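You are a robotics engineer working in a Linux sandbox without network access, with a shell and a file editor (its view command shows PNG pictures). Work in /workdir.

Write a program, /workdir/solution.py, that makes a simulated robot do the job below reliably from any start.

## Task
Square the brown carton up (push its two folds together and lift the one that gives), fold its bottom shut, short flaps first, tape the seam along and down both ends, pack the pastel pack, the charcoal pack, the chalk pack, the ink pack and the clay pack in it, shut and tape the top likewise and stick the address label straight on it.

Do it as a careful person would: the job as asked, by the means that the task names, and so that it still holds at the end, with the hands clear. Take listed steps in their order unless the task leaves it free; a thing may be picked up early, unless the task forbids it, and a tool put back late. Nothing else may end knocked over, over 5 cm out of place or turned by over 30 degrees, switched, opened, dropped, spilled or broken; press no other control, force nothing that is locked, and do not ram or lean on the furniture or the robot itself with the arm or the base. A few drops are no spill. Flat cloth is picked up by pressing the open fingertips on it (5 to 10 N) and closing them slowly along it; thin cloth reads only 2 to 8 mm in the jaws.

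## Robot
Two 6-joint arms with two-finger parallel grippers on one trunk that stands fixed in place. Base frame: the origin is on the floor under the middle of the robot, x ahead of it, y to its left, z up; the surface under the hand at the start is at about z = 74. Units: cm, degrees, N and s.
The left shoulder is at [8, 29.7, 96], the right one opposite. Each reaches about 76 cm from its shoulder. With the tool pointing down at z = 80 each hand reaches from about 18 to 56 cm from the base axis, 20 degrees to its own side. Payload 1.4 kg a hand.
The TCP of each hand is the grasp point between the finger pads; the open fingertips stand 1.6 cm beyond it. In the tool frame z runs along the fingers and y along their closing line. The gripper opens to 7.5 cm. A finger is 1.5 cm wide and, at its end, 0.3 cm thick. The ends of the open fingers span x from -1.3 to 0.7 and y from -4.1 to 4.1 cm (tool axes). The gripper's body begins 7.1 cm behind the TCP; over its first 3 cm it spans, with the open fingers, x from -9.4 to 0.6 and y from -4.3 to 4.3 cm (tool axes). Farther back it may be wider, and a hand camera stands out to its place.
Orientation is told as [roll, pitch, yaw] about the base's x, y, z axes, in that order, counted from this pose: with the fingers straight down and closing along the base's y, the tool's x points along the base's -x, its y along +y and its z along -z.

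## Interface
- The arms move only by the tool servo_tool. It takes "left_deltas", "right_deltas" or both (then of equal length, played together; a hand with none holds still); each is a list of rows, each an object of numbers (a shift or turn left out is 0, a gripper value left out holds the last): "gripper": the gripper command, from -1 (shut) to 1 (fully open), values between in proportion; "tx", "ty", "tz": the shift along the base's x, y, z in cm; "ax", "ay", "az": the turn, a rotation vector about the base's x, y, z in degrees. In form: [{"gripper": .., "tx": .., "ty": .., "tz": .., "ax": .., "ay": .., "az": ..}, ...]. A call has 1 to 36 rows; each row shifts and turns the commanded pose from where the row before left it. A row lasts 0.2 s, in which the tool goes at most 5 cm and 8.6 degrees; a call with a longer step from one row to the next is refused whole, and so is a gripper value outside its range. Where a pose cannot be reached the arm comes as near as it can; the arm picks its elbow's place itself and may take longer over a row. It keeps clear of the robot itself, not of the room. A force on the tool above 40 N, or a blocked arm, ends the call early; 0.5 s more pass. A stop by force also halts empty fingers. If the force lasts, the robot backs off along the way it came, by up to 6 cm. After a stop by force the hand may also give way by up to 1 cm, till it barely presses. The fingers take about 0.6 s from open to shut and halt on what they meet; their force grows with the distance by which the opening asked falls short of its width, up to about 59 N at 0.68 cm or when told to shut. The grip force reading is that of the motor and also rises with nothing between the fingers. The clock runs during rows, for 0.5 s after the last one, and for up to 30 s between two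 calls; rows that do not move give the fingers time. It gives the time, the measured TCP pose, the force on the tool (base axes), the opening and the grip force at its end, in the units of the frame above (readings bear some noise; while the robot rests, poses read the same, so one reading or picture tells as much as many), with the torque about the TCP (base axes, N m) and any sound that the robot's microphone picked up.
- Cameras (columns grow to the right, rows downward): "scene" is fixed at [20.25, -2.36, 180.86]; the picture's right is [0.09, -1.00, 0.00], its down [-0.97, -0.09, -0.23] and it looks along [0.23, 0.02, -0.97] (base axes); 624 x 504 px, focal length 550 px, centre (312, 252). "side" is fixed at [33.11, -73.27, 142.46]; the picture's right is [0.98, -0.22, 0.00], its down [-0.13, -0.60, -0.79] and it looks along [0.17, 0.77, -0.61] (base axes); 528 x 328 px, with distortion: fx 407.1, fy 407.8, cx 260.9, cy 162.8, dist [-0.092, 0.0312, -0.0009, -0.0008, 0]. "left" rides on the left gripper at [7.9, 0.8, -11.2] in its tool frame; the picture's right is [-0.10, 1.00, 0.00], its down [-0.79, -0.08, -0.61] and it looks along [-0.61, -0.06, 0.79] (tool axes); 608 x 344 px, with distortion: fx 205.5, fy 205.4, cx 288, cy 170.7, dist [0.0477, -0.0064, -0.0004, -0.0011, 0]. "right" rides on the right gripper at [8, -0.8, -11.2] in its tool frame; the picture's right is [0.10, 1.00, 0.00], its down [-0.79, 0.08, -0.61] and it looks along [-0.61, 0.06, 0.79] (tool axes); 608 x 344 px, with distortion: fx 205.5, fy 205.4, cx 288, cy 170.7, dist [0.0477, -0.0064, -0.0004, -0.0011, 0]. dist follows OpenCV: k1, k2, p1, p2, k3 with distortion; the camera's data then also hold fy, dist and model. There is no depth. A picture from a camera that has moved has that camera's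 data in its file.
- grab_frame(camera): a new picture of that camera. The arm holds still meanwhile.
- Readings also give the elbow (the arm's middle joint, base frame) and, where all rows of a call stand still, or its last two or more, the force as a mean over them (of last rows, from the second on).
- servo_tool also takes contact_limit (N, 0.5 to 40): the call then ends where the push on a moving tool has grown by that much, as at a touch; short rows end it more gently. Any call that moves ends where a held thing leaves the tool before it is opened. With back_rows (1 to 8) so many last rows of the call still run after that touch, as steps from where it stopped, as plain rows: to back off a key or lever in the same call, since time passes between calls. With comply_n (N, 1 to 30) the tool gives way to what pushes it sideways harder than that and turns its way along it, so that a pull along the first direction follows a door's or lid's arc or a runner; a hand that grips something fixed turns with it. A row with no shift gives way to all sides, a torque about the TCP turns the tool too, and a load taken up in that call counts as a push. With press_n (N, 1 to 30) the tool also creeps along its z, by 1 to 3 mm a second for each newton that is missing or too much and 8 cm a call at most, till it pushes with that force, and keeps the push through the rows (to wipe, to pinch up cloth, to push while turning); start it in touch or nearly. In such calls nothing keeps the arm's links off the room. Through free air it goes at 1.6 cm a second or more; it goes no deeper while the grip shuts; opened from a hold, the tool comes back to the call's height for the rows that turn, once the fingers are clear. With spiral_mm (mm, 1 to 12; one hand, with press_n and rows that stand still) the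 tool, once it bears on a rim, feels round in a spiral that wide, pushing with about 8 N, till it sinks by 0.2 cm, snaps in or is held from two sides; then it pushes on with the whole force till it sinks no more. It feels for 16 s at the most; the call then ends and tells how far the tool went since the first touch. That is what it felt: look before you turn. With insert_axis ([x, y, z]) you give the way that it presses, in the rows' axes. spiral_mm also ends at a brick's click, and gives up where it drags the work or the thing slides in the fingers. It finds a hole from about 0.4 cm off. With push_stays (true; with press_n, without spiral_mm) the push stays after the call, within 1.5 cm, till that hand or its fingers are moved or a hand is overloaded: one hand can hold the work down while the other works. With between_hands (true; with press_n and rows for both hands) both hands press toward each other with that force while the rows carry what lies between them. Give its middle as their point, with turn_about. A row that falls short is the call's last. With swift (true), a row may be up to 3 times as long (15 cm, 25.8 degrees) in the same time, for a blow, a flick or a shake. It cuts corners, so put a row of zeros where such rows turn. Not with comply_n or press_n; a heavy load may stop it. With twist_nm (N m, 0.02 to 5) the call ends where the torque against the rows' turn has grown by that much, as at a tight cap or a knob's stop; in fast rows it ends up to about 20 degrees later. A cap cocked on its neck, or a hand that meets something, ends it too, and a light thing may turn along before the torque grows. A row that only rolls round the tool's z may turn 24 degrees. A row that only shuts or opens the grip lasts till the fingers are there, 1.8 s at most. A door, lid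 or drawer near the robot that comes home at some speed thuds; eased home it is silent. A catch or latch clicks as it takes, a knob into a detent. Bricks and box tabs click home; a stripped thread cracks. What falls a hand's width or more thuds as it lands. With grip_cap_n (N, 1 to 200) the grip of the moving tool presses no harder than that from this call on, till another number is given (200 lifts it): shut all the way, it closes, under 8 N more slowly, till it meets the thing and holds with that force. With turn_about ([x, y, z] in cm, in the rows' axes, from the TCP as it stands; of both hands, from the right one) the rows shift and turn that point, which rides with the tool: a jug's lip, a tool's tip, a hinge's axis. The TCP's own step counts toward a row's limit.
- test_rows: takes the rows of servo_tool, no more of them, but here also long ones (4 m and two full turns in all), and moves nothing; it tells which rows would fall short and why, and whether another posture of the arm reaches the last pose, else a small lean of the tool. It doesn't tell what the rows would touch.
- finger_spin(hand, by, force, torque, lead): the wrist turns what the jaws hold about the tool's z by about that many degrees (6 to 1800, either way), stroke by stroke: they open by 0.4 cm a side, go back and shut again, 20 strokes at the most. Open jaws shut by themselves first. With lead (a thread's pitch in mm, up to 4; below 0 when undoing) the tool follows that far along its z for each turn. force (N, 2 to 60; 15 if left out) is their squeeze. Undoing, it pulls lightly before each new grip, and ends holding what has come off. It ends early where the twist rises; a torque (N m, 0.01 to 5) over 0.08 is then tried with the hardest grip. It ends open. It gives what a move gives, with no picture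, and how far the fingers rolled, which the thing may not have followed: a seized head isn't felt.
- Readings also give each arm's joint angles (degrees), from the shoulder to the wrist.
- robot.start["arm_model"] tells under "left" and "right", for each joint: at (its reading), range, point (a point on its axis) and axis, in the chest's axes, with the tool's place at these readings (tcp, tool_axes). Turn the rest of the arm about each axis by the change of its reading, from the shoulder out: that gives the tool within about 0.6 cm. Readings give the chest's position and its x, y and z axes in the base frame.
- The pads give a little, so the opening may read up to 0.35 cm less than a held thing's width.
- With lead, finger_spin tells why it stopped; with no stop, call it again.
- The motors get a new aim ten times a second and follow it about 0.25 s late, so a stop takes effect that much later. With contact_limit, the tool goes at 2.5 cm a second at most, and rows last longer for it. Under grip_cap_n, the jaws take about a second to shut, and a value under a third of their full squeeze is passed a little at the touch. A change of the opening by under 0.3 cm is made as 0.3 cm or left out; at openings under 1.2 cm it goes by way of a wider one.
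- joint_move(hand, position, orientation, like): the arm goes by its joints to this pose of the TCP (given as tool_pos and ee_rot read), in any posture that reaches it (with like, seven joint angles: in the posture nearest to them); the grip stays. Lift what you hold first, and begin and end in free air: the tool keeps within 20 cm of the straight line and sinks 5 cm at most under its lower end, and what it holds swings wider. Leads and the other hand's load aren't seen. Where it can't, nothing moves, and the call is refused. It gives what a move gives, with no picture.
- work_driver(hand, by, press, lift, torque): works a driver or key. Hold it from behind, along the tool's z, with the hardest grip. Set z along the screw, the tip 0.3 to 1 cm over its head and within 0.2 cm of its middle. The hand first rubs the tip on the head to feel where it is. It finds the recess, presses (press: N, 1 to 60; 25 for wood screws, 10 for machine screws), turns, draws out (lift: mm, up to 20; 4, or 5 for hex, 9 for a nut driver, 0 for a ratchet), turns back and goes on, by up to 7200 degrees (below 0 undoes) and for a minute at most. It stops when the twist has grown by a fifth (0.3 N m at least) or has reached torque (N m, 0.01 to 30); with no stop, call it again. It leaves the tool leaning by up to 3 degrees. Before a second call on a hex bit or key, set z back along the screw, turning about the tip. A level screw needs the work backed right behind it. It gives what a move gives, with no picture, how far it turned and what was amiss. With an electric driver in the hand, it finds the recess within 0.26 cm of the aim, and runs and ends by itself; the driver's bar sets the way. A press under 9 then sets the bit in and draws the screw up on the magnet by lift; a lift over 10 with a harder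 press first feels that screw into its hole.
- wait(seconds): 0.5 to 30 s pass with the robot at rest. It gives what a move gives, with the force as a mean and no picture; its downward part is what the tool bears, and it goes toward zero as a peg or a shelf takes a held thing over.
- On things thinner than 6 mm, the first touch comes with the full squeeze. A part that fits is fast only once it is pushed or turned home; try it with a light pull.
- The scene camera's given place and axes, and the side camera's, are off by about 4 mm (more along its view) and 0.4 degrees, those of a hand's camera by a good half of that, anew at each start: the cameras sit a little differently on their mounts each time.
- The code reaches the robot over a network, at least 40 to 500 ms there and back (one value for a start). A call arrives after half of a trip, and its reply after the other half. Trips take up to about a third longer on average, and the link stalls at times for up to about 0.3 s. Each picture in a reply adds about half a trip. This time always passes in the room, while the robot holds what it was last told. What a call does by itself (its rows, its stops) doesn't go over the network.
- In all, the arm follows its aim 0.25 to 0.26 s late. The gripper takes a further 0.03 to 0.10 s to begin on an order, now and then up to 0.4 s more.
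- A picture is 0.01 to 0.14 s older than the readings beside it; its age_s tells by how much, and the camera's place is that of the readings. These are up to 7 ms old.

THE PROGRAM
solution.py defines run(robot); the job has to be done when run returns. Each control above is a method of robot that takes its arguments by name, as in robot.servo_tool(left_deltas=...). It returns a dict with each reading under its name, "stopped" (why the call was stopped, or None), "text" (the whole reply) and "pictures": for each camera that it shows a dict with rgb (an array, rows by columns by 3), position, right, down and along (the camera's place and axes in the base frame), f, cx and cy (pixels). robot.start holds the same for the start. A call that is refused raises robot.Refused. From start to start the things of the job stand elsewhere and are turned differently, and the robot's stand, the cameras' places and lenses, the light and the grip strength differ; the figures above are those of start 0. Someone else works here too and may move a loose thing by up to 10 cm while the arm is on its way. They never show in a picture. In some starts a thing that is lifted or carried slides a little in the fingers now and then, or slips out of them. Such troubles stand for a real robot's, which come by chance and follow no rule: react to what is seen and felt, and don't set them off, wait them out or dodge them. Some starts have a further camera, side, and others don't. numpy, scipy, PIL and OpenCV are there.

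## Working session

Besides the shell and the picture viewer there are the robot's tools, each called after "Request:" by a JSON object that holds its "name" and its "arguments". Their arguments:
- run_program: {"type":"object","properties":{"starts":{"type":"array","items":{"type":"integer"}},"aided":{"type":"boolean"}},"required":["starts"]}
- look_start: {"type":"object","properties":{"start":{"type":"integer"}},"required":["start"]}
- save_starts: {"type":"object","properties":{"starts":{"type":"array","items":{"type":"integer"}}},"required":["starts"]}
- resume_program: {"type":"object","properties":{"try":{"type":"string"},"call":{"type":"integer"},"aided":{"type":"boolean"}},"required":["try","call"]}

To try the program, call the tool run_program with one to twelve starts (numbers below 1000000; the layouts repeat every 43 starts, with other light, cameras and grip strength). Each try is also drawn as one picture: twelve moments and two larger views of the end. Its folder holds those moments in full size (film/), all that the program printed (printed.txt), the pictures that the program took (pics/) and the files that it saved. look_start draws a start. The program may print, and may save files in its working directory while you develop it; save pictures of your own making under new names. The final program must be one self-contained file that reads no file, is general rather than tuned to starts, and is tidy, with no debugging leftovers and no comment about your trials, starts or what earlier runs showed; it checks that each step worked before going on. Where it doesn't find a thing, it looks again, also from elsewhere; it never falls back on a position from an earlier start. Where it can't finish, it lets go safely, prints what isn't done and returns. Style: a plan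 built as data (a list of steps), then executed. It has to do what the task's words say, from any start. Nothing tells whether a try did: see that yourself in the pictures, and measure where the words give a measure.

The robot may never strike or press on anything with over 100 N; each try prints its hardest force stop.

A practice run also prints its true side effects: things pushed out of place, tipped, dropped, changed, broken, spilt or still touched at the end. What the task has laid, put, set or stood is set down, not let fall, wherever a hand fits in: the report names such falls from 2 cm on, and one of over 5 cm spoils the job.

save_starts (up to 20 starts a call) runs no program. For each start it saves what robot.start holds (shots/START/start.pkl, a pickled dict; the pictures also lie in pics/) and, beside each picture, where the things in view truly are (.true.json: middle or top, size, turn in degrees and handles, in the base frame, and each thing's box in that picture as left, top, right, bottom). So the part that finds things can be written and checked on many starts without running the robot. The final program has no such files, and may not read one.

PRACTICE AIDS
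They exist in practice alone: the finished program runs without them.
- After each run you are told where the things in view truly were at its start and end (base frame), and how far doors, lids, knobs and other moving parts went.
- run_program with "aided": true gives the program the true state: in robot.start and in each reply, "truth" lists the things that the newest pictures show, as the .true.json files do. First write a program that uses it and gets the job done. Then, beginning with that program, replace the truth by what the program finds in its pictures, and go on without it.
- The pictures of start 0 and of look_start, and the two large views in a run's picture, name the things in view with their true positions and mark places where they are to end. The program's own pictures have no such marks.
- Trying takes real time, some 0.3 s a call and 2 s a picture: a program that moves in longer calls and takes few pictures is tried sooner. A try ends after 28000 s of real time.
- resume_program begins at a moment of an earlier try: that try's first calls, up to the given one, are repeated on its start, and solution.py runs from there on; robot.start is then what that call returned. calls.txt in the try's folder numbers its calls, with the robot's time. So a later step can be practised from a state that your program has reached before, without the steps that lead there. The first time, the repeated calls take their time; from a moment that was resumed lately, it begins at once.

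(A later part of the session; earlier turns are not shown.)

```bash
cd /workdir; sed -n 1050,1580p solution.py
```

```text
        for each, mix in zip(sightings, pick[0] + pick[1:]):
            misses, slopes = each.misses(flat + packs * int(scale < 6), mix @ values)
            weighted = (slopes @ mix).T / (1 + (misses / scale) ** 2) ** 2 / (2 * min(scale, 10)) ** 2
            normal, pull = normal + weighted @ slopes @ mix, pull - weighted @ misses
            fitting += list(abs(misses) < 2)
        values += np.linalg.solve(normal, pull)
    return values[:9], sum(fitting) / max(len(fitting), 200)


def calibrate(job, hand):
    """Looks at the things in several postures, and so learns where a hand truly is."""
    sightings = []
    for q in POSTURES:
        job.travel(hand, forward(hand, q)[:2], width=0, hold=2)
        picture = job.picture(hand)
        sightings.append(Sighting(hand, job.read_pose(hand), View(picture, job)))
    job.park(hand)
    errors, fitting = fit_errors(sightings, flat_panels(job.places["flat"]), [job.solids[name] for name in PACKS])
    if job.moved("flat", 0.8) or fitting < 0.35:
        raise Failed(f"the {hand} hand's pictures do not agree with the scene camera's")
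    job.errors[hand] = errors
    job.aim[hand] = job.corrected(hand, job.asked[hand])


def choose_work_place(job):
    """The spot where the carton can turn freely, in good reach and with room for the gun's nose at its right end."""
    def cost(spot):
        outline = np.vstack([footprint((*spot, yaw), (22.8, 15.8)) for yaw in (90, 120, TAPING_YAW)])
        nose = on((*spot, TAPING_YAW), [(s, 0, 5) for s in (-14, -17)], TABLE)
        return (norm((spot - (41, 0)) * (1, 0.7)) + 4 * max(0, job.front + 9.5 - spot[0])
                + 4 * max(0, 2 - job.gap(outline, "carton", "body", "gun", *PACKS)) + 4 * max(0, 3 - job.gap(nose, "carton", "gun", *PACKS)))

    return min((vec(x, y) for x in np.arange(39, 44, 0.5) for y in np.arange(-2, 2.6, 0.5)), key=cost)


def survey(job):
    """Finds the room and all the things."""
    job.park(*SIDE)
    view = job.view()
    job.front, solids = find_room(view)
    job.solids.update(solids)
    for name in [name for name in ("flat", "label", "gun", *PACKS) if not job.seek(view, name)]:
        job.find(name)
    job.forget("things")
    job.work = choose_work_place(job)


# ---------------------------------------------------------------- squaring the carton and standing it up

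JAWS, PITCH = 3.5, 15
SHUT_TIP, OUTER_TIP = vec(-0.3, 0, 1.6), vec(-0.3, JAWS / 2, 1.6)
FOLDING_YAW, TAPING_YAW = 105, 153


def fold_axes(hand, yaw, lean, pitch=0):
    """Tool axes for a fold. A hand that would lean towards the robot is pitched forward, to spare its wrist."""
    pitch = max(pitch, max(88 - yaw, 0) * max(lean - 30, 0) / 22)
    return turn(Z, yaw - 90) @ turn(X, -lean * SIDE[hand]) @ turn(Y, -pitch) @ DOWN


def notch(angle):
    """Where a corner of this angle lies between the half open fingers."""
    return vec(-0.3, 0, 1.6 - JAWS / 2 * cos(angle / 2) / sin(angle / 2))


def beside_folds(place, aside, up):
    along, across = axes(place)
    middle = at_height(place, TABLE + up) + aside * across
    return {hand: placing(SHUT_TIP, middle + 20 * side * along, fold_axes(hand, place[2], 32 * (side > 0))) for hand, side in SIDE.items()}


def fold_room(job, place, *ignore):
    """How cramped the hands are at the folds of the flat carton, and how far from their middle that is least."""
    def cramp(aside):
        rooms = [job.room(hand, [pose, shifted(pose, 4 * Z)], 0, ("table", "carton", *ignore))
                 for hand, pose in beside_folds(place, aside, 0).items()]
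        return sum(max(15 - joints, 0) / 3 + 3 * max(1.6 - gap, 0) for joints, gap in rooms) + 0.3 * abs(aside), aside

    return min(cramp(aside) for aside in (-3, -1.5, 0, 1.5, 3))


def cheapest(options, cost, further):
    """The option with the least sum of two costs; the further one is slow, and worked out only where it can matter."""
    best, least = None, np.inf
    for value, option in sorted(((cost(option), option) for option in options), key=lambda item: item[0]):
        if value < least and (total := value + further(option)) < least:
            best, least = option, total
    return best


def choose_flat_place(job, *ignore):
    """The place where the flat carton lies clear of the other things, with room for the hands at both its folds."""
    def cost(place):
        outline = np.vstack([footprint(place, (37.5, wide)) for wide in (12, 25)])
        return (0.15 * norm((place - job.places["flat"]) * (1, 1, 0.3)) + 0.1 * norm((place - (job.work[0], 0, 90)) * (1, 0.7, 0.5))
                + max(0, job.front + 11 - place[0]) + 3 * max(0, 1.5 - job.gap(outline, "carton", "body", *ignore, *PACKS))
                + max(0, -min(block_distance(job.solids[name], outline).min() for name in PACKS)))

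    places = [job.places["flat"]] + [vec(x, y, yaw) for x in range(34, 48, 2) for y in range(-9, 6, 2) for yaw in (84, 91, 98)]
    return cheapest(places, cost, lambda place: fold_room(job, place, *ignore)[0])


def slide_flat(job):
    """Slides the flat carton under two fingertips, where its folds are hard to get at."""
    def tips(place, up=0):
        points = {hand: on(place, (11 * side, aside, 1.2 + up), TABLE) for hand, side in SIDE.items()}
        return {hand: placing(TIP, point, leaning(heading(point - arm_base(hand)), 18)) for hand, point in points.items()}

    def press(place, push):
        job.follow({hand: [pushing(hand, pose, TIP, push - 5 * Z)] for hand, pose in tips(place).items()}, speed=1, hold=1)

    for _ in range(3):
        place = job.find("flat")
        goal, aside = choose_flat_place(job), np.clip(place[0] - 39, -6, 7)
        if fold_room(job, place)[0] < fold_room(job, goal)[0] + 1.2 and astray(place, goal) < 2:
            return
        for hand, pose in tips(place, 4).items():
            job.travel(hand, pose, width=0, hold=1)
        if not job.moved("flat"):
            job.follow({hand: [pose] for hand, pose in tips(place).items()}, speed=1)
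            press(place, 0 * Z)
            press(goal, 2 * unit(at_height(goal - place, 0) + 1e-6 * X))
            job.follow({hand: [job.pose(hand), shifted(job.pose(hand), 5 * Z)] for hand in SIDE}, speed=1.5)
            job.note("flat", goal)
            job.park(*SIDE)
            view = job.view()
            for name in PACKS:
                job.seek(view, name)


def reach_folds(job):
    """Sets the shut fingertips on the table beside the two folds. Tells how far from their middle they are."""
    for _ in range(3):
        aside = fold_room(job, job.places["flat"])[1]
        for hand, pose in beside_folds(job.places["flat"], aside, 7).items():
            job.travel(hand, pose, width=0, hold=1)
        if not job.moved("flat"):
            break
    for up, speed in ((2, 1.2), (-0.6, 0.3)):
        job.follow({hand: [shifted(pose, job.aim[hand][0] - job.pose(hand)[0])]
                    for hand, pose in beside_folds(job.places["flat"], aside, up).items()}, speed, hold=1)
    if max(job.spot(hand, SHUT_TIP)[2] for hand in SIDE) > TABLE + 1.5:
        raise Failed("a fingertip found no room beside its fold")
    return aside


class Folds:
    """Pushes the flat carton's folds together between a fingertip of each hand."""

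    def __init__(self, job, spot):
        self.job, self.spots, self.yaw = job, {"left": spot, "right": SHUT_TIP}, job.places["flat"][2]
        self.along = axes(job.places["flat"])[0]
        self.left = self.tip("left")
        self.right = at_height(self.left - 37.4 * self.along, self.tip("right")[2] + 0.1)

    def tip(self, hand):
        return self.job.spot(hand, self.spots[hand])

    def squeeze(self, force, lean, tilt=0, down=0):
        """Pushes with the left fold lifted to a tilt, and tells how far apart the fingertips are."""
        left = self.left - 37 * (1 - cos(tilt)) * self.along + 37 * sin(tilt) * Z
        push = force * unit(self.right - left)
        self.job.follow({"left": [bearing("left", self.spots["left"], left, fold_axes("left", self.yaw, lean), push - down * Z)],
                         "right": [self.pusher(-push)]}, speed=1, spin=3, hold=1)
        return norm(self.tip("left") - self.tip("right"))

    def pusher(self, force):
        return bearing("right", SHUT_TIP, self.right, fold_axes("right", self.yaw, 0), force - Z)

    def buckle(self, lean, down):
        """Pushes ever harder while lifting the left fold. Tells whether it gave."""
        self.job.line("right", self.pusher(3 * self.along), speed=1, hold=1)
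        gaps = [self.squeeze(7, lean, down=down)]
        self.left, self.right = self.tip("left"), self.tip("right")
        for force in range(8, 27, 3):
            gaps.append(self.squeeze(force, lean + 25, 18))
            if gaps[-1] < max(gaps) - 1:
                break
        return 1 < max(gaps) - gaps[-1] < 3.5 and gaps[-1] < 37

    def lay_down(self, lean):
        self.squeeze(5, lean + 25, 18)
        self.left, self.right = self.left - 2 * self.along, self.right - 2 * self.along
        self.squeeze(4, lean, 1)
        self.left, self.right = self.left + 1.2 * self.along + 0.3 * Z, self.right - 0.8 * self.along
        self.squeeze(0, lean, 1)


def raise_tip(job, height):
    level = job.pose("left")[0][2] + height
    for _ in range(10):
        if level - job.pose("left")[0][2] > 0.07:
            job.shift("left", Z * min(level - job.pose("left")[0][2] + 0.15, 0.5), hold=1)


def loosen(job, height):
    """Makes the creases give for the first time: a fingertip at this height has to meet the left fold at its very hinge."""
    raise_tip(job, height)
    folds = Folds(job, SHUT_TIP)
    gave = folds.buckle(32, 0 if height else 2)
    folds.lay_down(32)
    return gave


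def straddle_fold(job, floor):
    """Brings the left hand's half open fingers over the left fold, the outer one just over the table."""
    tip = job.spot("left", SHUT_TIP)
    job.shift("left", 3 * Z)
    if job.seek(job.view(), "flat"):
        along = axes(job.places["flat"])[0]
        tip += (on(job.places["flat"], (20, 0, 0)) - tip) @ along * along
    over, down = (placing(OUTER_TIP, at_height(tip, floor + up), fold_axes("left", job.places["flat"][2], 15)) for up in (3, 0.2))
    job.line("left", over, width=JAWS, hold=2)
    job.line("left", shifted(down, job.aim["left"][0] - job.pose("left")[0]), speed=0.5, hold=1)
    job.settle("left", down[0], 0.15)


def wall_way(yaw, angle):
    return cos(angle) * axes((0, 0, yaw))[0] + sin(angle) * Z


def lying_spot(job):
    return vec(min(job.work[0], job.front + 22.5), job.work[1], TABLE)


def on_corner(foot, yaw, angle, seat, push=None):
    """The left hand's aim with the lifted fold between its fingers, and its force; the right fold is at the foot."""
    corner = foot + 15.3 * wall_way(yaw, 0) + 22.2 * wall_way(yaw, angle)
    force = min(12, 0.15 * norm(foot - corner) / sin(angle)) * unit(foot - corner) if push is None else push * wall_way(yaw, angle + 90)
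    force, share = force - seat * wall_way(yaw, angle), min(1, (angle - 35) / 45)
    rotation = fold_axes("left", yaw, min(60, 90 - angle / 2), PITCH * share)
    return bearing("left", (1 - share) * OUTER_TIP + share * notch(angle), corner, rotation, force), force


def open_up(job, aside):
    """Opens the buckled carton while sliding it to the work place. Tells where its right fold then is."""
    start, first = at_height(job.spot("right", SHUT_TIP), TABLE + 0.6), job.places["flat"][2]
    end = lying_spot(job) + vec(aside, -4, 0.6)
    lag, lead = 0 * Z, 0 * Z
    for angle, share, lean, up, seat, push in ((50, 0.2, 4, 0.2, 1, None), (65, 0.55, 15, 0.5, 1, None), (74, 0.8, 23, 0.8, 1, None),
                                               (82, 1, 28, 1, 1, None), (88, 1, 30, 1, 3, 1.5)):
        foot, yaw = start + share * (end - start), first + share * (90 - first)
        aim, force = on_corner(foot + 0.7 * lag * (1, 1, 0), yaw, angle, seat, push)
        pusher = bearing("right", SHUT_TIP, foot + up * Z + lead, fold_axes("right", yaw, lean), (0.7 - force @ wall_way(yaw, 0)) * wall_way(yaw, 0) - 0.7 * Z)
        job.follow({"left": [aim], "right": [pusher]}, speed=1.5, spin=3)
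        lag = job.spot("right", SHUT_TIP) - foot - up * Z
        lead = np.clip(lead - lag * (0, 0.3, 0.7), (0, -1, -0.3), (0, 2.5, 1))
    foot = at_height(job.spot("right", SHUT_TIP), TABLE + 0.5)
    job.line("left", on_corner(foot, 90, 88, 3, 1.5)[0], speed=1.5)
    job.shift("right", 5 * Z - 6 * Y, speed=2)
    job.solids["carton"] = standing((foot[0] - aside, foot[1] + HALF_SHORT, 90), (16.5, 25, 22.8))
    job.park("right")
    return foot


def set_creases(job, foot):
    """Pushes the carton past square and onto a long side, and holds it there till its creases have set. It springs back to square."""
    def on_top(aside, z, angle, force):
        return bearing("left", OUTER_TIP, at_height(foot - aside * Y, z), fold_axes("left", 90, 5 + angle / 2, PITCH), -force * Z)

    job.places["tube"] = vec(lying_spot(job)[0], foot[1] - 3, 90)
    job.line("left", *[on_corner(foot, 90, angle, 3, 1.5)[0] for angle in (105, 120, 132)], speed=2, spin=4)
    for aside in (0, 2, 3.5, 4.5, 5, 6, 7, 8, 9):
        job.line("left", on_top(aside, job.spot("left", OUTER_TIP)[2] - 0.5, 45, 6), speed=1.2, spin=4, hold=1)
        if job.spot("left", OUTER_TIP)[2] < TABLE + 12:
            break
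    job.wait(20)
    tip = job.spot("left", OUTER_TIP)
    rising = [on_top(10.7 + (foot[1] - tip[1] - 10.7) * cos(angle) / cos(45), max(foot[2] + 15.3 * sin(angle), tip[2]), angle, force)
              for angle, force in ((60, 2), (75, 0), (90, 0))]
    job.line("left", *rising, shifted(rising[-1], 5 * Z), speed=1.5, hold=2)
    job.note("tube", vec(lying_spot(job)[0], tip[1], 90))
    if tip[2] < TABLE + 9:
        raise Failed("the carton got away while its creases were bent")


def square(job):
    if "tube" in job.places and job.seek(job.view(), "tube"):
        return
    for height in (0, 0.3, 0.45):
        slide_flat(job)
        aside = reach_folds(job)
        floor = job.spot("left", SHUT_TIP)[2]
        job.loosened = job.loosened or loosen(job, height)
        if job.loosened:
            straddle_fold(job, floor)
            folds = Folds(job, OUTER_TIP)
            if folds.buckle(15, 0):
                set_creases(job, open_up(job, aside))
                job.find("tube")
                return
            folds.lay_down(15)
            job.loosened = False
        job.follow({hand: [shifted(job.aim[hand], 7 * Z)] for hand in SIDE})
    raise Failed("neither fold gave")


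def flap_pinch(centre, yaw, tipped, lead, depth):
    """The pose that holds the upper flap of the lying carton when that is tipped up by an angle."""
    body = turn(Z, yaw - 90) @ turn(Y, tipped)
    flap = body @ turn(Y, lead)
    return placing(TIP, centre + body @ vec(-4.7, 2.5, 7.5) - (FLAP - depth) * flap[:, 0], flap @ turn(Z, -48) @ frame(X, Y))


def stand_up(job):
    """Takes the carton by a bottom flap and stands it on its top flaps."""
    def entering(depth, lead, up):
        point, rotation = flap_pinch(centre, yaw, 0, 0, depth)
        return placing(TIP, point + rotation @ TIP + up * Z, turn(axes(place)[0], lead) @ rotation)

    job.park("right")
    if "carton" in job.places and not job.seek(job.view(), "tube"):
        job.find("carton")
        return
    for _ in range(3):
        place = job.places["tube"]
        centre, yaw = at_height(place, TABLE + HALF_SHORT + 0.1) + 2 * HALF_SHORT * cos(place[3]) * axes(place)[0], place[2]
        job.travel("left", entering(-3, 25, 2), width=OPEN, hold=1)
        if not job.moved("tube", 2):
            break
    for depth in (3.6, 2.6):
        job.line("left", entering(depth, 20, 0.7), speed=1.5, hold=1)
        job.grip("left", 0, grip_cap_n=200)
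        if 0.1 < job.width("left") < 1:
            break
        job.grip("left", OPEN)
    else:
        job.line("left", entering(-3, 25, 2), speed=1.5)
        raise Failed("the fingers missed the flap")
    job.places["carton"], path = vec(*job.work, FOLDING_YAW), []
    for tipped in range(10, 91, 8):
        share = np.interp(tipped, (16, 70), (0, 1))
        at = at_height(centre + share * (at_height(job.work, 0) - centre), TABLE + 2.5 + 12.5 * sin(tipped) + HALF_SHORT * cos(tipped))
        path.append(flap_pinch(at, yaw + share * (FOLDING_YAW - yaw), tipped, np.interp(tipped, (10, 45, 90), (15, 5, 10)), depth))
    job.line("left", *path, speed=2.5, spin=5, hold=2)
    stood = at_height(job.work, 86.4)
    job.line("left", flap_pinch(stood + 0.2 * Z, FOLDING_YAW, 90, 4, depth), flap_pinch(stood, FOLDING_YAW, 90, 0, depth), speed=1, spin=3, hold=1)
    job.grip("left", 3.75)
    job.line("left", flap_pinch(stood, FOLDING_YAW, 90, 0, -2.5), speed=2, hold=1)
    job.note("carton", job.places["carton"])
    job.find("carton")


# ---------------------------------------------------------------- the flaps

FACE = vec(0.4, 0, 1.6)


def other(hand):
    return "right" if hand == "left" else "left"


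def short_grip(job, depth):
    """The left hand's pose on the upright short flap at its end."""
    along, across = axes(job.places["carton"])
    rotation = frame(sin(28) * across - cos(28) * Z, -across)
    point = at_height(job.places["carton"], job.crease + 3) + HALF_LONG * along + 0.5 * across
    return backed(placing(TIP, point, rotation), (4.5 - depth) / cos(28))


def long_grip(job, depth):
    """The right hand's pose on the upright near long flap."""
    along, across = axes(job.places["carton"])
    lean = 44 - 1.3 * depth
    point = at_height(job.places["carton"], job.crease + 7.85 - depth) + (0.6 * depth - 9.7) * along - HALF_SHORT * across
    return placing(TIP, point, frame(sin(lean) * along - cos(lean) * Z, -along))


def hold_flap(job, hand, grip):
    """Holds the carton still by an upright flap."""
    if hand in job.anchors:
        return
    for _ in range(3):
        job.travel(hand, grip(job, -2), width=5, hold=1)
        if job.anchors or not job.moved("carton"):
            break
    job.line(hand, shifted(grip(job, 4.5), job.aim[hand][0] - job.pose(hand)[0]), speed=2, hold=1)
    job.settle(hand, grip(job, 4.5)[0], 0.3, 1)
    job.grip(hand, 0, grip_cap_n=200)
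    if not 0.1 < job.width(hand) < 1:
        raise Failed("the fingers missed the flap")
    job.anchors.add(hand)


def leave_flap(job, hand, grip):
    if hand in job.anchors:
        job.grip(hand, 5)
        job.line(hand, grip(job, -2))
        job.anchors.remove(hand)


def at_long_wall(job, hand):
    """The tool's axes and the spot of it that touches. The left hand leans in along the far wall, the right one against the near wall."""
    along, across = axes(job.places["carton"])
    if hand == "left":
        return turn(along, -5) @ frame(-sin(53) * along - cos(53) * Z, along), FACE
    return leaning(heading(across), 36, 85), TIP


class Bender:
    """Pushes a flap over with shut fingertips. It feels where they are, and adapts its push so that they do not slide."""

    # How far to bend, the first force, the angle by which the flap may run ahead, the fingertips' last distance from the
    # crease, and how far the wall gives way unfelt for each newton.
    WAYS = {"left": (153, 6, 6, 5.8, 0), "right": (153, 6, 6, 5.8, 0), "far": (87, 8.3, 3, 4.7, 0.06), "near": (87, 8.3, 3, 5.2, 0.06)}

    def __init__(self, job, name):
        self.job, self.name, self.short, self.hand = job, name, name in SIDE, {"far": "left", "near": "right"}.get(name, name)
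        self.until, self.force, self.lead, self.last_radius, self.give = self.WAYS[name]
        self.along, self.across = axes(job.places["carton"])
        self.end = SIDE[self.hand] * self.along
        self.out, self.edge = (self.end, self.across) if self.short else (SIDE[self.hand] * self.across, self.end)
        self.hinge = at_height(job.places["carton"], job.crease)
        self.hinge += HALF_LONG * self.out if self.short else HALF_SHORT * self.out + 0.8 * self.end + 0.35 * Z
        self.angle, self.farther, self.aside, self.drift = job.flaps[name], 0, 0, 0 * Z

    def flap(self, angle):
        return cos(angle) * Z - sin(angle) * self.out

    def crease(self, angle, force):
        return self.hinge + self.drift - self.give * force * cos(angle) * self.out

    def radius(self, angle):
        return np.interp(angle, (25, 70), (5.8 if self.short else 5.6, self.last_radius))

    def contact(self, angle):
        """The tool's axes, and the spot of it that touches."""
        if not self.short:
            return at_long_wall(self.job, self.hand)
        lean, spin = np.interp(angle, (0, 60, 80, 100, 130, 160), (28, 34, 38, 40, 28, 12)), np.interp(angle, (15, 60), (0, 90))
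        rotation = turn(self.along, -10) @ frame(-sin(lean) * self.end - cos(lean) * Z, sin(spin) * self.end - cos(spin) * self.across)
        return rotation, vec(0.4 * sin(spin), 0, 1.6)

    def aim(self, angle, force=0, off=0, held_as=None):
        rotation, spot = self.contact(angle if held_as is None else held_as)
        point = self.crease(angle, force) + self.aside * self.edge
        point += (self.radius(angle) + self.farther) * self.flap(angle) - (0.3 + off) * self.flap(angle + 90)
        return bearing(self.hand, spot, point, rotation, force * self.flap(angle + 90))

    def way(self):
        return self.hand, [self.aim(0, off=2.7)] + [self.aim(angle) for angle in range(0, self.until, 20)]

    def feel(self, goal, force):
        """The flap's angle, and how far the fingertips are from the crease and from their place along it."""
        arm = self.job.spot(self.hand, self.contact(goal)[1]) + 0.3 * self.flap(goal + 90) - self.crease(goal, force)
        return goal + wrap(np.degrees(np.arctan2(-arm @ self.out, arm[2])) - goal), np.hypot(arm @ self.out, arm[2]), arm @ self.edge

    def bend(self, backing, drift):
        """Bends the flap step by step, and tells whether it got there.

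        The other hand takes the push: backing gives its aim for a level force, and drift how far the carton has given way.
        """
        job, hand, force, angles = self.job, self.hand, self.force, [0] * 4
        approach = [self.aim(angle, off=2.7) for angle in np.linspace(0, self.angle, int(self.angle / 20) + 2)]
        job.travel(hand, approach[0], width=0)
        job.line(hand, *approach[1:], speed=2)
        job.settle(hand, approach[-1][0], 0.3, 1)
        lag = (job.aim[hand][0] - approach[-1][0]) * self.short
        self.farther, self.aside = lag @ self.flap(self.angle), lag @ self.edge
        steps = [(self.angle, 0), (self.angle + 15, 0.6 * force), (self.angle + 23, force)]
        for _ in range(24):
            job.follow({hand: [self.aim(*step) for step in steps], other(hand): [backing(push * cos(angle)) for angle, push in steps]},
                       speed=1.2, spin=5)
            self.drift, goal = drift(), steps[-1][0]
            self.angle, reach, off = self.feel(goal, force)
            if not 2.8 < reach < 7.7 or not self.short and self.angle > 102:
                job.flaps[self.name] = max(job.flaps[self.name], 0.62 * goal)
                break
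            job.flaps[self.name] = max(job.flaps[self.name], 0.62 * self.angle - 3)
            angles.append(self.angle)
            if self.angle > self.until or (118 if self.short else 72) < self.angle < angles[-5] + 3:
                return True
            force = np.clip(force + 0.12 * (goal + self.lead - self.angle), 3, 13)
            self.farther = np.clip(self.farther * (1 if self.short else 0.6) + 0.45 * (self.radius(self.angle) - reach), -1.2, 1.4 if self.short else 0.6)
            self.aside = np.clip(self.aside - 0.5 * off, -1.5, 1.5) * self.short
            steps = [(min(self.angle + 10, self.until + 7), force)]
        return False

    def finish(self, bent):
        """Holds the bent flap till its crease has set, and lets it spring back."""
        job = self.job
        if not bent:
            here = job.pose(self.hand)
            job.line(self.hand, here, shifted(here, 4 * Z), shifted(here, self.out + 9 * Z), speed=2)
            raise Failed(f"the fingers slid off the {self.name} flap")
        job.wait(3 if self.short else 5)
        self.farther = self.aside = 0
        steps = [(at, off) for at, off in ((130, 0), (100, 0), (75, 1), (55, 2.5)) if at < self.angle] + [(30, 5)]
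        job.line(self.hand, *[self.aim(at, off=off, held_as=min(max(at, 125), self.angle)) for at, off in steps], speed=2)
        job.note("carton", job.places["carton"])


def keep_in_reach(job, name):
    """Looks at the carton, and steers it back if it stands so that the hands cannot hold it and fold a short flap."""
    job.find("carton")
    ways = [("left", [short_grip(job, -2)]), ("right", [long_grip(job, -2)]), Bender(job, name).way()]
    if any(min(job.room(hand, poses, 0, ("carton", *PACKS))) < 0 for hand, poses in ways):
        steer(job, 96, 0.8)


def fold_short(job, name):
    """Bends a short flap far in, so that it springs back to level. The other hand holds an upright flap."""
    anchor = other(name)
    if job.flaps[name] > 88:
        return
    if not job.anchors:
        keep_in_reach(job, name)
    hold_flap(job, anchor, long_grip if anchor == "right" else short_grip)
    leave_flap(job, name, short_grip if name == "left" else long_grip)
    bender, rest, origin = Bender(job, name), job.aim[anchor], job.pose(anchor)[0]
    bent = bender.bend(lambda push: pushing(anchor, rest, 0 * Z, 0.6 * push * bender.out), lambda: (job.pose(anchor)[0] - origin) * (1, 1, 0))
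    job.line(anchor, rest)
    bender.finish(bent)


def behind_wall(job, hand, force=0, off=0, up=0):
    """The aim with which shut fingers back a long wall at its crease: the left hand's the far one, the right hand's the near one."""
    along, across = axes(job.places["carton"])
    (rotation, spot), (s, thick) = at_long_wall(job, hand), ((-0.5, 1.2) if hand == "left" else (1, 0.3))
    point = at_height(job.places["carton"], job.crease - 2 + up) + s * along + (HALF_SHORT + thick + off) * SIDE[hand] * across
    return bearing(hand, spot, point, rotation, -force * (SIDE[hand] * across + 0.25 * Z))


def fold_long(job, name):
    """Folds a long flap while the other hand backs the opposite wall."""
    hand = "right" if name == "far" else "left"
    leave_flap(job, "right", long_grip)
    steer(job, TAPING_YAW, 1.2 if name == "far" else 1.8)
    for _ in range(3):
        job.travel(hand, behind_wall(job, hand, 0, 2.5, 3), width=0, hold=1)
        if not job.moved("carton"):
```

```bash
cd /workdir; sed -n 1580,2080p solution.py
```

```text
        if not job.moved("carton"):
            break
    job.line(hand, behind_wall(job, hand, 0, 2), hold=1, speed=1.5)
    job.settle(hand, behind_wall(job, hand, 0, 2)[0], 0.3, 1)
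    job.line(hand, behind_wall(job, hand), speed=0.7)
    bender, wall = Bender(job, name), behind_wall(job, hand)[0]
    bent = bender.bend(lambda push: behind_wall(job, hand, 0.8 * push), lambda: (job.pose(hand)[0] - wall) @ bender.out * bender.out)
    job.line(hand, behind_wall(job, hand), behind_wall(job, hand, 0, 3), behind_wall(job, hand, 0, 3, 5))
    bender.finish(bent)


# ---------------------------------------------------------------- moving the carton between two fingertips

PIVOT_Z = 82.6


class Clamp:
    """Holds the carton with shut fingertips on the middles of its end walls, or of its sides.

    Fingers that lean by 42 degrees or less get a hold on the card; flatter ones reach farther, but slide.
    """

    def __init__(self, job, z, lean, roll, force, swing=10, sideways=False):
        self.job, self.z, self.lean, self.roll, self.force, self.swing, self.sideways = job, z, lean, roll, force, swing, sideways

    def axis(self, place, limit=(0, 180)):
        return axes((0, 0, np.clip(place[2] - 90 * self.sideways, *limit)))[0]

    def pose(self, hand, place, off=0, up=0):
        side, half = SIDE[hand], HALF_SHORT if self.sideways else HALF_LONG
        facing = self.axis(place, vec(69, 111) + 11 * side)
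        rotation = turn(facing, -self.swing) @ leaning(heading(-side * facing), self.lean, -self.roll * side)
        return placing(TIP, at_height(place, self.z + up) + (half + 0.5 + off) * side * self.axis(place), rotation)

    def reaches(self, *places):
        rooms = [self.job.room(hand, [self.pose(hand, place, off) for place in places for off in (0, 2.5)], 0, ("carton", *PACKS)) for hand in SIDE]
        return all(joints > 0 and gap > -0.5 for joints, gap in rooms)

    def carry(self, places, up=0, share=1, speed=1, spin=4, hold=1, **options):
        self.job.follow({hand: [pushing(hand, self.pose(hand, place, 0, up), TIP, 0.45 * Z * (up > 1) - share * self.force * side * self.axis(place))
                                for place in places] for hand, side in SIDE.items()}, speed, spin, hold=hold, **options)

    def take(self):
        job = self.job
        for _ in range(3):
            for hand in SIDE:
                job.travel(hand, self.pose(hand, job.places["carton"], 2.5), width=0, hold=1)
            if not job.moved("carton"):
                break
        place = job.places["carton"][:3]
        for hand in SIDE:
            job.settle(hand, self.pose(hand, place, 2.5)[0], 0.25, 1)
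        for share in (0, 1):
            self.carry([place], share=share, hold=share)
        return place

    def leave(self, place):
        self.job.follow({hand: [self.pose(hand, place, off, up) for off, up in ((0, 0), (2.5, 0), (3, 3))] for hand in SIDE}, speed=1.5)
        self.job.note("carton", place)


def choose_clamp(job, place, goal):
    """A hold that brings the carton to a goal, or else as far towards it as can be, and that place."""
    z, lean, force = job.crease - 2.5, np.interp(job.work[0], (41, 43.5), (50, 56)), 5.5 if job.crease == BOTTOM_UP else 8
    way = vec(*goal[:2], max(goal[2], 112) if place[2] > 120 else goal[2]) - place
    outward = vec(*-3 * axes(place)[0][:2], np.clip(way[2], -10, 10))
    for to in place + np.array([way, way + (2, -0.5, 0), 0.6 * way, 0.3 * way, outward]):
        for swing in (10, 25, 40, -10):
            for fits, clamp in ((max(place[2], to[2]) < 120, Clamp(job, z, 42, 70, force, swing)),
                                (min(place[2], to[2]) > 120 and to[2] > place[2] - 12, Clamp(job, z, 42, 70, force, swing, True)),
                                (True, Clamp(job, z, lean, 10, force, swing))):
                if fits and clamp.reaches(place, to):
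                    return clamp, to
    raise Failed("the carton is out of reach")


def astray(place, goal):
    """How far a place is from a goal, in shares of what does no harm."""
    return max(norm((place - goal)[:2]) / 2.5, abs(place[2] - goal[2]) / 5)


def steer(job, yaw, slack=1):
    """Slides and turns the carton to the work place, unless it is near enough. The fingers lead it by as much as it trails."""
    goal = vec(*job.work, yaw)
    for passes in range(7):
        place = job.find("carton")[:3]
        if astray(place, goal) < slack + 0.15 * passes:
            return
        if passes == 6:
            raise Failed("the carton would not follow the fingers")
        clamp, to = choose_clamp(job, place, goal)
        aim, ahead = clamp.take(), to
        for _ in range(4):
            clamp.carry(np.linspace(aim, ahead, int(astray(aim, ahead) / 3) + 2)[1:], speed=1.2, hold=2)
            job.note("carton", ahead)
            job.seek(job.view(), "carton")
            before, place, aim = place, job.places["carton"][:3], ahead
            ahead = to + np.clip(aim + 0.8 * (to - place) - to, (-2.5, -2.5, -16), (2.5, 2.5, 16))
            if not 0.5 < astray(place, to) < astray(before, to) + 0.3 or clamp.lean > 45 or not clamp.reaches(ahead):
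                break
        clamp.leave((aim + place) / 2)


def turn_over(job):
    """Lifts the carton by its ends, below its middle, so that its shut end swings down."""
    steer(job, 90, 1.8)
    x, clamp = max(min(job.work[0], 40), job.front + 9), Clamp(job, PIVOT_Z, 42, 70, 7, 20)
    goal = vec(x - 1, max(job.work[1], 1.5 * (x - 40)), 90)
    clamp.carry(np.linspace(clamp.take(), goal, 4)[1:], hold=0)
    for clamp.swing, hold in ((20, 1), (-20, 3), (0, 1)):
        clamp.carry([goal], 7.4, spin=5, hold=hold)
    clamp.carry([goal], 2.5, hold=0)
    clamp.carry([goal], 0, speed=0.3, may_stop=True)
    clamp.leave(goal)
    if tape_leg(job, "left")[:, 0].min() > LEG_CONTRAST:
        raise Failed("the carton did not swing over")
    job.crease, job.flaps = UPRIGHT, dict.fromkeys(FLAPS, 0)
    job.find("carton")


# ---------------------------------------------------------------- the tape gun; a grasp is the hand's pose in the gun's axes

def handle_grasp(side, along, deep, pitch, spin):
    """A grasp from a side of the handle, given as an angle round it from its top."""
    return compose((0 * Z, turn(X, side)), (vec(along, 0, -deep), turn(Y, pitch) @ turn(Z, spin) @ DOWN))


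def grasp_side(grasp):
    _, y, z = grasp[1][:, 2]
    return round(heading(vec(-z, y)) / 90) % 4 * 90


PLAIN, REVERSED = handle_grasp(0, 1.5, 0.8, 0, 0), handle_grasp(0, 5, 0.8, -25, 180)
# For a grasp from each side, the pitch and roll with which the gun is let go: it comes to lie flat, or from upside down to stand on edge.
LAID = {0: (0, 0), 90: (0, -18), 180: (-6, -96), 270: (0, 18)}
CLEARING = -28  # how far to the side the table is free, between the carton and the cloth
HANGING = -0.8  # how far across the roller commonly is from where the joints put it
LEG_CONTRAST, SEAM_CONTRAST = 0.17, 0.07
GUN_BALLS = np.array([(*ROLL, 5.5), (23.3, -3, 1.3, 1.8), (23.3, -3, -1.3, 1.8), (19.5, 0, 0, 2.7)] + [(x, 0, 0, 1.5) for x in (-5, -2, 1, 4)])


def gun_grip(place, grasp, up=0):
    return shifted(compose(gun_pose(place), grasp), up * Z)


def drawn_off(pose, by):
    """The pose moved upwards as far as that is square to its closing line."""
    closing = pose[1][:, 1]
    return shifted(pose, by * unit(Z - closing[2] * closing))


def in_hand(grasp, points):
    return (points - grasp[0]) @ grasp[1]


def carrying(pose, grasp, weight=4.5, force=0 * Z):
    """The aim that makes up for the gun's weight and pushes its roller with a force."""
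    loads = ((GUN_WEIGHT_AT, weight * Z), (ROLLER, force))
    q = sum(inverse("right", *pushing("right", pose, in_hand(grasp, spot), load))[0] for spot, load in loads) - inverse("right", *pose)[0]
    return forward("right", np.clip(q, JOINT_LOW + 1, JOINT_HIGH - 1))[:2]


def gun_room(job, place, grasp):
    return job.room("right", [drawn_off(gun_grip(place, grasp), by) for by in (0, 8)], 6, ("table", "gun"))


def suits(job, place, grasp):
    joints, gap = gun_room(job, place, grasp)
    return len(place) == 3 and joints > 0 and gap > (0.5 if job.failures else -1)


def choose_grasp(job):
    """The grasp for the gun as it lies, if there is one."""
    def cost(way):
        side, along, deep, pitch, spin = way
        return abs(wrap(side)) / 40 + abs(along - 3) / 3 + 4 * (along > 2 and not spin) - 2.5 * deep + abs(pitch) / 30

    def strain(way):
        pose = gun_grip(place, handle_grasp(*way))
        joints, gap = job.room("right", [drawn_off(pose, by) for by in (0, 3, 7)], 7, ("gun handle", "cloth"))
        gap = min(gap, job.room("right", [pose], 5, ("gun handle", "cloth"))[1])
        return 0.3 * max(0, 12 - joints) + 4 * max(0, -gap) + 3 * abs(pose[1][2, 1]) if joints > 1 and gap > -0.7 else np.inf

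    place = job.find("gun")
    for grasp in (PLAIN, REVERSED):
        if suits(job, place, grasp):
            return grasp
    sides = [side for side in LAID if (gun_pose(place)[1] @ turn(X, side))[2, 2] > 0.25]
    way = cheapest(product(sides, (0, 1.5, 3.5), (0.8, 0.3, -0.3), range(-60, 61, 15), (0, 180)), cost, strain)
    return way and handle_grasp(*way)


def drag_gun(job):
    """Draws a gun whose handle the hand cannot get at towards the open, with the fingertips on its roll."""
    def poses(lean):
        return [placing(TIP, point, leaning(*lean)) for point in (top + 4 * Z, top, top + way)]

    def mark(lean):
        joints, gap = job.room("right", poses(lean), 0, ("gun",))
        return min(joints / 4, 2) + min(gap, 2) - lean[1] / 20

    point, rotation = gun_pose(job.places["gun"])
    top = point + rotation @ ROLL + 2.8 / max(abs(rotation[2, 2]), 0.53) * Z
    way = vec(job.work[0], CLEARING, top[2]) - top
    way *= min(1, 11 / norm(way))
    over, down, end = poses(max(product(range(-90, 91, 15), range(0, 43, 7), (-100, -50, 0, 50, 100)), key=mark))
    job.travel("right", over, width=0, hold=1)
    job.line("right", down, pushing("right", down, TIP, -9 * Z), pushing("right", end, TIP, 4 * unit(way) - 9 * Z), speed=1, hold=2)
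    job.line("right", job.pose("right"), shifted(job.pose("right"), 6 * Z), speed=1.5)
    job.note("gun", job.places["gun"] + np.r_[way, 0, 0, 0][:len(job.places["gun"])])


def take_gun(job, grasp):
    for _ in range(3):
        known = job.places["gun"]
        job.travel("right", drawn_off(gun_grip(known, grasp), 6), width=6 if len(known) == 3 else 7, hold=2)
        for camera in ("right", "scene") if len(known) == 3 else ():
            if (place := find_gun(job.view(camera), known)) is not None:
                job.note("gun", place)
                break
        if norm(job.places["gun"][:2] - known[:2]) < 2.5:
            break
    pose = gun_grip(job.places["gun"], grasp)
    if margin("right", drawn_off(pose, 4), pose) < 0:
        pose = pose[0], gun_grip(known, grasp)[1]
    over = drawn_off(pose, 4)
    job.line("right", over, hold=1)
    job.settle("right", over[0], 0.3, 1)
    job.shift("right", pose[0] - over[0], speed=1.5, hold=1)
    job.settle("right", pose[0], 0.25)
    job.grip("right", 0, grip_cap_n=200)
    job.lost.add("gun")
    if not 1.7 < job.width("right") < 3.9:
        raise Failed("the fingers missed the gun's handle")
    job.forget("gun")
    job.places.setdefault("gun home", job.places["gun"][:3])
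    job.grasp = grasp
    job.hold("right", "gun", np.c_[in_hand(grasp, GUN_BALLS[:, :3]), GUN_BALLS[:, 3]])
    job.line("right", *[carrying(shifted(pose, up * Z), grasp) for up in (2.5, 7)], speed=1.5)


def put_gun(job, place):
    job.travel("right", carrying(gun_grip(place, job.grasp, 7), job.grasp))
    job.line("right", carrying(gun_grip(place, job.grasp, 2.5), job.grasp), speed=1.5)
    job.line("right", gun_grip(place, job.grasp, 0.2), speed=0.6, hold=1)
    job.grip("right", 6)
    job.hold("right", None)
    job.note("gun", place)
    job.line("right", drawn_off(gun_grip(place, job.grasp), 7))


def choose_gun_place(job):
    """A place beside the work where the gun lies turned so far that the hand can take it either way round."""
    def cost(place):
        centres = on(place, GUN_BALLS[:, :3], GUN_Z)
        gap = min((block_distance(job.solids[name], centres) - GUN_BALLS[:, 3]).min() for name in ("cloth", "feeder"))
        gap = min(gap, (norm(centres[:, :2] - job.work) - GUN_BALLS[:, 3]).min() - 16, centres[0, 0] - job.front - 4, place[0] - job.front,
                  *[(block_distance(solid, centres) - GUN_BALLS[:, 3]).min() - 2.5 for solid in in_the_way])
        return 0.1 * norm((place - job.places["gun"][:3]) * (1, 1, 0.3)) + 3 * max(0, 3 - gap)

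    def strain(place):
        rooms = [gun_room(job, place, grasp) for grasp in (PLAIN, REVERSED)]
        return sum(0.5 * max(0, 14 - joints) + 3 * max(0, 1.5 - gap) for joints, gap in rooms)

    flat = choose_flat_place(job, "gun")
    in_the_way = (job.solids["carton"], standing(flat, (37.5, 25, 1.2)), standing(flat, (41, 14, 6)), block(lying_spot(job) - 6 * Y, (12.5, 12, 16)))
    return cheapest([vec(x, y, yaw) for x in range(20, 54, 2) for y in range(-52, -24, 2) for yaw in range(25, 95, 7)], cost, strain)


def choose_lay_place(job):
    """Where the gun in the hand can be let go: at its rest, or else on the way there."""
    def cost(place):
        centres = on(place, np.vstack([GUN_BALLS[:, :3], GUN_BALLS[:, :3] * (1, -1, 1)]), GUN_Z)
        gap = min((block_distance(solid, centres) - np.tile(GUN_BALLS[:, 3], 2)).min() for name, solid in job.solids.items() if name != "table")
        gap = min(gap, centres[:, 0].min() - job.front - 2)
        return 0.2 * abs(centres[:, 1] - CLEARING).max() + 2 * max(0, 3 - gap) + max(0, abs(norm(place[:2] - arm_base("right")[:2]) - 35) - 9)

    def strain(place):
        pose = gun_grip(place, job.grasp)
        joints, gap = job.room("right", [pose, drawn_off(pose, 7), carrying(shifted(pose, 7 * Z), job.grasp)], 6, ("table",))
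        centres, radii = arm_balls("right", inverse("right", *pose)[0], hand_balls(3))
        return 0.5 * max(0, 10 - joints) + 30 * (joints < 1) + 3 * max(0, 1.5 - gap) + 5 * max(0, TABLE + 0.5 - (centres[:, 2] - radii).min())

    rest, attitude = job.places["gun rest"], LAID[grasp_side(job.grasp)]
    if not any(attitude) and gun_room(job, rest, job.grasp)[0] > 0:
        return rest
    rise = -gun_over_table((0, 0, 0, 0, *attitude))
    return cheapest([vec(*spot, rise, *attitude) for spot in product(range(24, 57, 4), range(-50, -17, 4), range(0, 360, 15))], cost, strain)


def rest_gun(job):
    """Lays the gun at its rest. One that has fallen is taken as it lies and laid down better, as often as that takes."""
    for _ in range(6):
        if not job.held["right"] and (grasp := choose_grasp(job)):
            take_gun(job, grasp)
        if job.held["right"]:
            put_gun(job, choose_lay_place(job))
        else:
            drag_gun(job)
        if job.places["gun"] is job.places["gun rest"]:
            return
        job.park("right")
    raise Failed("the gun does not come to lie flat")


def fetch_gun(job, grasp):
    if not suits(job, job.find("gun"), grasp):
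        rest_gun(job)
    take_gun(job, grasp)


def turn_gun(job):
    """Lays the gun so that the hand can take it the way that taping needs."""
    job.places["gun rest"] = choose_gun_place(job)
    rest_gun(job)


def return_gun(job):
    home = job.places["gun home"]
    fetch_gun(job, PLAIN)
    put_gun(job, home)
    job.park("right")
    place = job.find("gun")
    if len(place) > 3 or norm(place[:2] - home[:2]) > 3 or abs(wrap(place[2] - home[2])) > 15:
        raise Failed("the gun is not back at its place")


def seam_pose(job, up, s=7.8):
    along = axes(job.places["carton"])[0]
    return placing(FACE, at_height(job.places["carton"], job.crease + LID + up) + s * along, frame(-sin(40) * along - cos(40) * Z, along))


def hold_seam(job):
    """Presses both long flaps flat with the open fingers of the left hand."""
    for _ in range(3):
        job.travel("left", seam_pose(job, 8), width=OPEN, hold=1)
        if not job.moved("carton"):
            break
    if astray(job.places["carton"][:3], vec(*job.work, TAPING_YAW)) > 2.2:
        raise Failed("the carton has been moved")
    job.line("left", seam_pose(job, 4.5), hold=1)
    job.settle("left", seam_pose(job, 4.5)[0])
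    correction, force = 0 * Z, 10 if job.flaps["near"] == 90 else 17
    for up, share, width in ((3, 0.3, OPEN), (2, 0.55, OPEN), (1, 0.77, OPEN), (0.3, 1, OPEN), (0, 1, 6.2), (0, 1, 5)):
        job.line("left", pushing("left", shifted(seam_pose(job, up), correction), FACE, -share * force * Z), width=width, speed=1)
        error = job.pose("left")[0] - seam_pose(job, up)[0]
        correction -= 0.6 * error * (1, 1, 0)
        if norm(error[:2]) > 3 or up + error[2] < -1.5:
            raise Failed("the fingers slid off the long flaps")
    gap = on(job.places["carton"], [(s, b, LID) for s in (-3.4, 0) for b in (-4.5, 4.5)], job.crease)
    inside, count = job.view().share([gap], "mat", "green", "blue", "red")
    if error[2] > 1.5 or count > 200 and inside > 0.15:
        raise Failed("a long flap stayed open", back=2)


def find_held_gun(view, gun, along, across):
    """How far across the roller is seen from where a pose of the gun puts it. Under its weight the gun swings about a point over its handle."""
    def pose(values):
        pivot, swing = gun[0] - 13 * gun[1][:, 0], turn(np.cross(gun[1][:, 0], across), np.degrees((values[1] - 0.6) / (ROLLER[0] + 13)))
        return placing(-13 * X, pivot + values[0] * along + 0.6 * across - 0.45 * Z, swing @ gun[1])

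    def cost(values):
        paints, marks = gun_marks(view, pose(values))
        return 10 * values[0] ** 2 + 3 * (values[1] - HANGING) ** 2 - marks[paints != STEEL].sum()

    best = descend(cost, product((-1, 0, 1), (-3, -1, 1)), (1, 1))
    paints, marks = gun_marks(view, pose(best))
    return best[1] if np.sum(paints == TAPE) > 250 and np.mean(marks[paints == TAPE] > 0) > 0.6 else None


class Roller:
    """Guides the gun's roller in the plane of the seam: s along it from the carton's middle, up from the lid.

    The gun's weight makes it hang towards the robot: by the lag, which the joints read, and by an offset, which they do not.
    """

    def __init__(self, job):
        self.job, self.lag, self.offset = job, 0, HANGING
        self.origin = at_height(job.places["carton"], job.crease + LID)
        self.along, self.across = axes(job.places["carton"])

    def sight(self, trust):
        """Looks how far to the side the gun hangs in the hand."""
        seen = find_held_gun(self.job.view(), compose(self.job.pose("right"), undo(REVERSED)), self.along, self.across)
        if seen is not None:
            self.offset += trust * (np.clip(seen, -3.5, 2) - self.offset)

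    def aim(self, s, up, tilt, ahead=0, lift=0):
        """The hand's aim; the gun is held a little steeper where the wrist would meet the robot's body."""
        point = self.origin + s * self.along + up * Z + (0.6 * self.lag - self.offset) * self.across
        for steep in range(0, 9):
            gun = placing(ROLLER, point, frame(-self.across, -cos(tilt + steep) * self.along - sin(tilt + steep) * Z))
            aim = carrying(compose(gun, REVERSED), REVERSED, 2.5, ahead * self.along + lift * Z)
            if body_gap("right", told("right", *aim, self.job.errors["right"]), hand_balls(2)) > 1.4:
                break
        return aim

    def go(self, *steps, speed=0.8):
        """Goes through steps of (s, up, the gun's tilt, force ahead, force up), and tells where the roller is."""
        self.job.line("right", *[self.aim(*step) for step in steps], speed=speed, spin=4)
        at = self.job.spot("right", in_hand(REVERSED, ROLLER)) - self.origin
        if abs(at @ self.along - steps[-1][0]) < 2:
            self.lag = np.clip(0.6 * self.lag - self.offset - at @ self.across, -4, 4)
        return at @ self.along, at[2]


def tape_up_first_end(job, roller):
    """Rolls up the far end wall and over its edge. Where no tape is heard to run, it starts again a little to one side."""
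    job.travel("right", roller.aim(-17, 6, 45), hold=2)
    place = job.places["carton"]
    if not job.failures and job.moved("carton", 2.2):
        raise Failed("the carton has been moved")
    job.note("carton", place)
    roller.sight(0.9)
    roller.go((-16.5, 5, 60), (-15.5, 3.5, 76), speed=2)
    roller.go((-16, -2.5, 76), speed=2)
    roller.offset += 0.3 * (job.crease == UPRIGHT)
    low = -8.7 - roller.go((-15.7, -2.5, 76))[1]
    for roller.offset, last in zip(roller.offset + vec(0, -1.3, 1.3, 0), (False, False, False, True)):
        roller.go((-15.7, -2.5, 76), (-15.5, low, 76))
        wall, up = roller.go((-12.6, low, 76, 3), (-12.6, low, 76, 7))
        job.sounds, roller.lag = "", roller.lag - 0.8
        for height in np.arange(up + 2, 8, 1.2):
            below_edge = len(job.sounds)
            s, up = roller.go((wall, height, np.interp(up, (-4, 0), (76, 71)), 6 if up < -1.5 else 4.5, 3))
            if s > wall + 1 or not last and up > -1.8 and "rip" not in job.sounds:
                break
        if s > wall + 1:
            break
    over_edge, roller.origin = len(job.sounds), roller.origin + np.clip(up - 2.2, 0, 4) * Z
    roller.origin += np.clip(roller.go((wall + 2, 1.7, 69), (wall + 2, 1.2, 69, 0, -6))[1] - 1.2, -1.5, 0) * Z
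    roller.sight(0.5)
    for s in np.linspace(wall + 2, -4.6, 4)[1:]:
        if roller.go((s, 1.2, 69, 0.5, -7))[0] < s - 3:
            raise Failed("the roller did not get over the first edge")
    if "snap" in job.sounds[over_edge:] or "rip" not in job.sounds[below_edge:]:
        raise Failed("the tape does not run")


def anchor_pose(job, up, aside=4.2):
    return placing(TIP, on(job.places["carton"], (-3, -aside, 0.4 + up), job.crease + LID), leaning(268, 62, 0))


def tape_down_second_end(job, roller):
    job.line("left", seam_pose(job, 0.5, 9.3), seam_pose(job, 3, 11), seam_pose(job, 4, 15), speed=1.5)
    job.shift("left", vec(3, 14, 0))
    for s in (-1, 2.5, 6):
        roller.go((s, 1.2, 60 - 2 * s, 0.5, -7))
        roller.sight(0.4)
    job.travel("left", anchor_pose(job, 3), width=3, hold=1)
    job.settle("left", anchor_pose(job, 3)[0], 0.3, 1)
    job.line("left", anchor_pose(job, 0), pushing("left", anchor_pose(job, 0), TIP, -18 * Z), speed=0.9)
    edge, level = roller.go((7, 1.2, 38, 0, -8))
    for goal in np.arange(7.8, 17, 0.8):
        s, up = roller.go((goal, 1.2, 38, 0, np.interp(edge, (8, 9.5), (-8, -5.5))))
        if up < level - 1:
            break
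        if up > level - 0.4:
            edge = s
    for up in (-0.7, 0, 0.7):
        if roller.go((edge + 1.6, level + up, 38))[1] > level - 2.8:
            break
    for up, force in ((-2.1, 4), (-2.1, 9), (-3.5, 10), (-5.2, 10), (-6.8, 10)):
        if roller.go((edge + 0.9, level + up, 38, -force))[1] > level - 0.8:
            raise Failed("the roller slipped back over the edge")
    roller.go((edge + 0.9, -5.5, 55, -7))
    roller.go((edge + 2.5, -5, 57))
    job.line("left", anchor_pose(job, 0), anchor_pose(job, 3, 7.5), speed=2)
    job.travel("left", ASIDE)
    roller.go((edge + 3, 7, 55), (edge - 2, 11, 52), speed=2)


def tape(job):
    if "gun" in job.lost or len(job.places["gun"]) > 3:
        rest_gun(job)
    steer(job, TAPING_YAW + 2)
    fetch_gun(job, REVERSED)
    job.find("carton")
    hold_seam(job)
    flaps, job.flaps = job.flaps, dict.fromkeys(FLAPS, 90)
    job.note("carton", job.places["carton"])
    job.moved("carton")
    roller = Roller(job)
    try:
        tape_up_first_end(job, roller)
    except Failed:
        job.flaps = flaps
        raise
    tape_down_second_end(job, roller)


def contrast(view, centre, along, across):
    """How much more orange, and how much glossier, a spot is than the card on both sides of it; nothing is known of a hidden spot."""
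    tones = []
    for aside in (0, -5, 5):
        seen = view.outline([centre + aside * across + np.array([(0.6 * a * along + b * across) for a in (-1, 1) for b in (-1, 1)])]) > 0
        seen &= view.colours != HIDDEN
        tones.append(np.log(np.median(view.rgb[seen], 0) + 4) if seen.sum() > 5 else np.full(3, np.nan))
    red, _, blue = tones[0] - (tones[1] + tones[2]) / 2
    return red - blue, red
```

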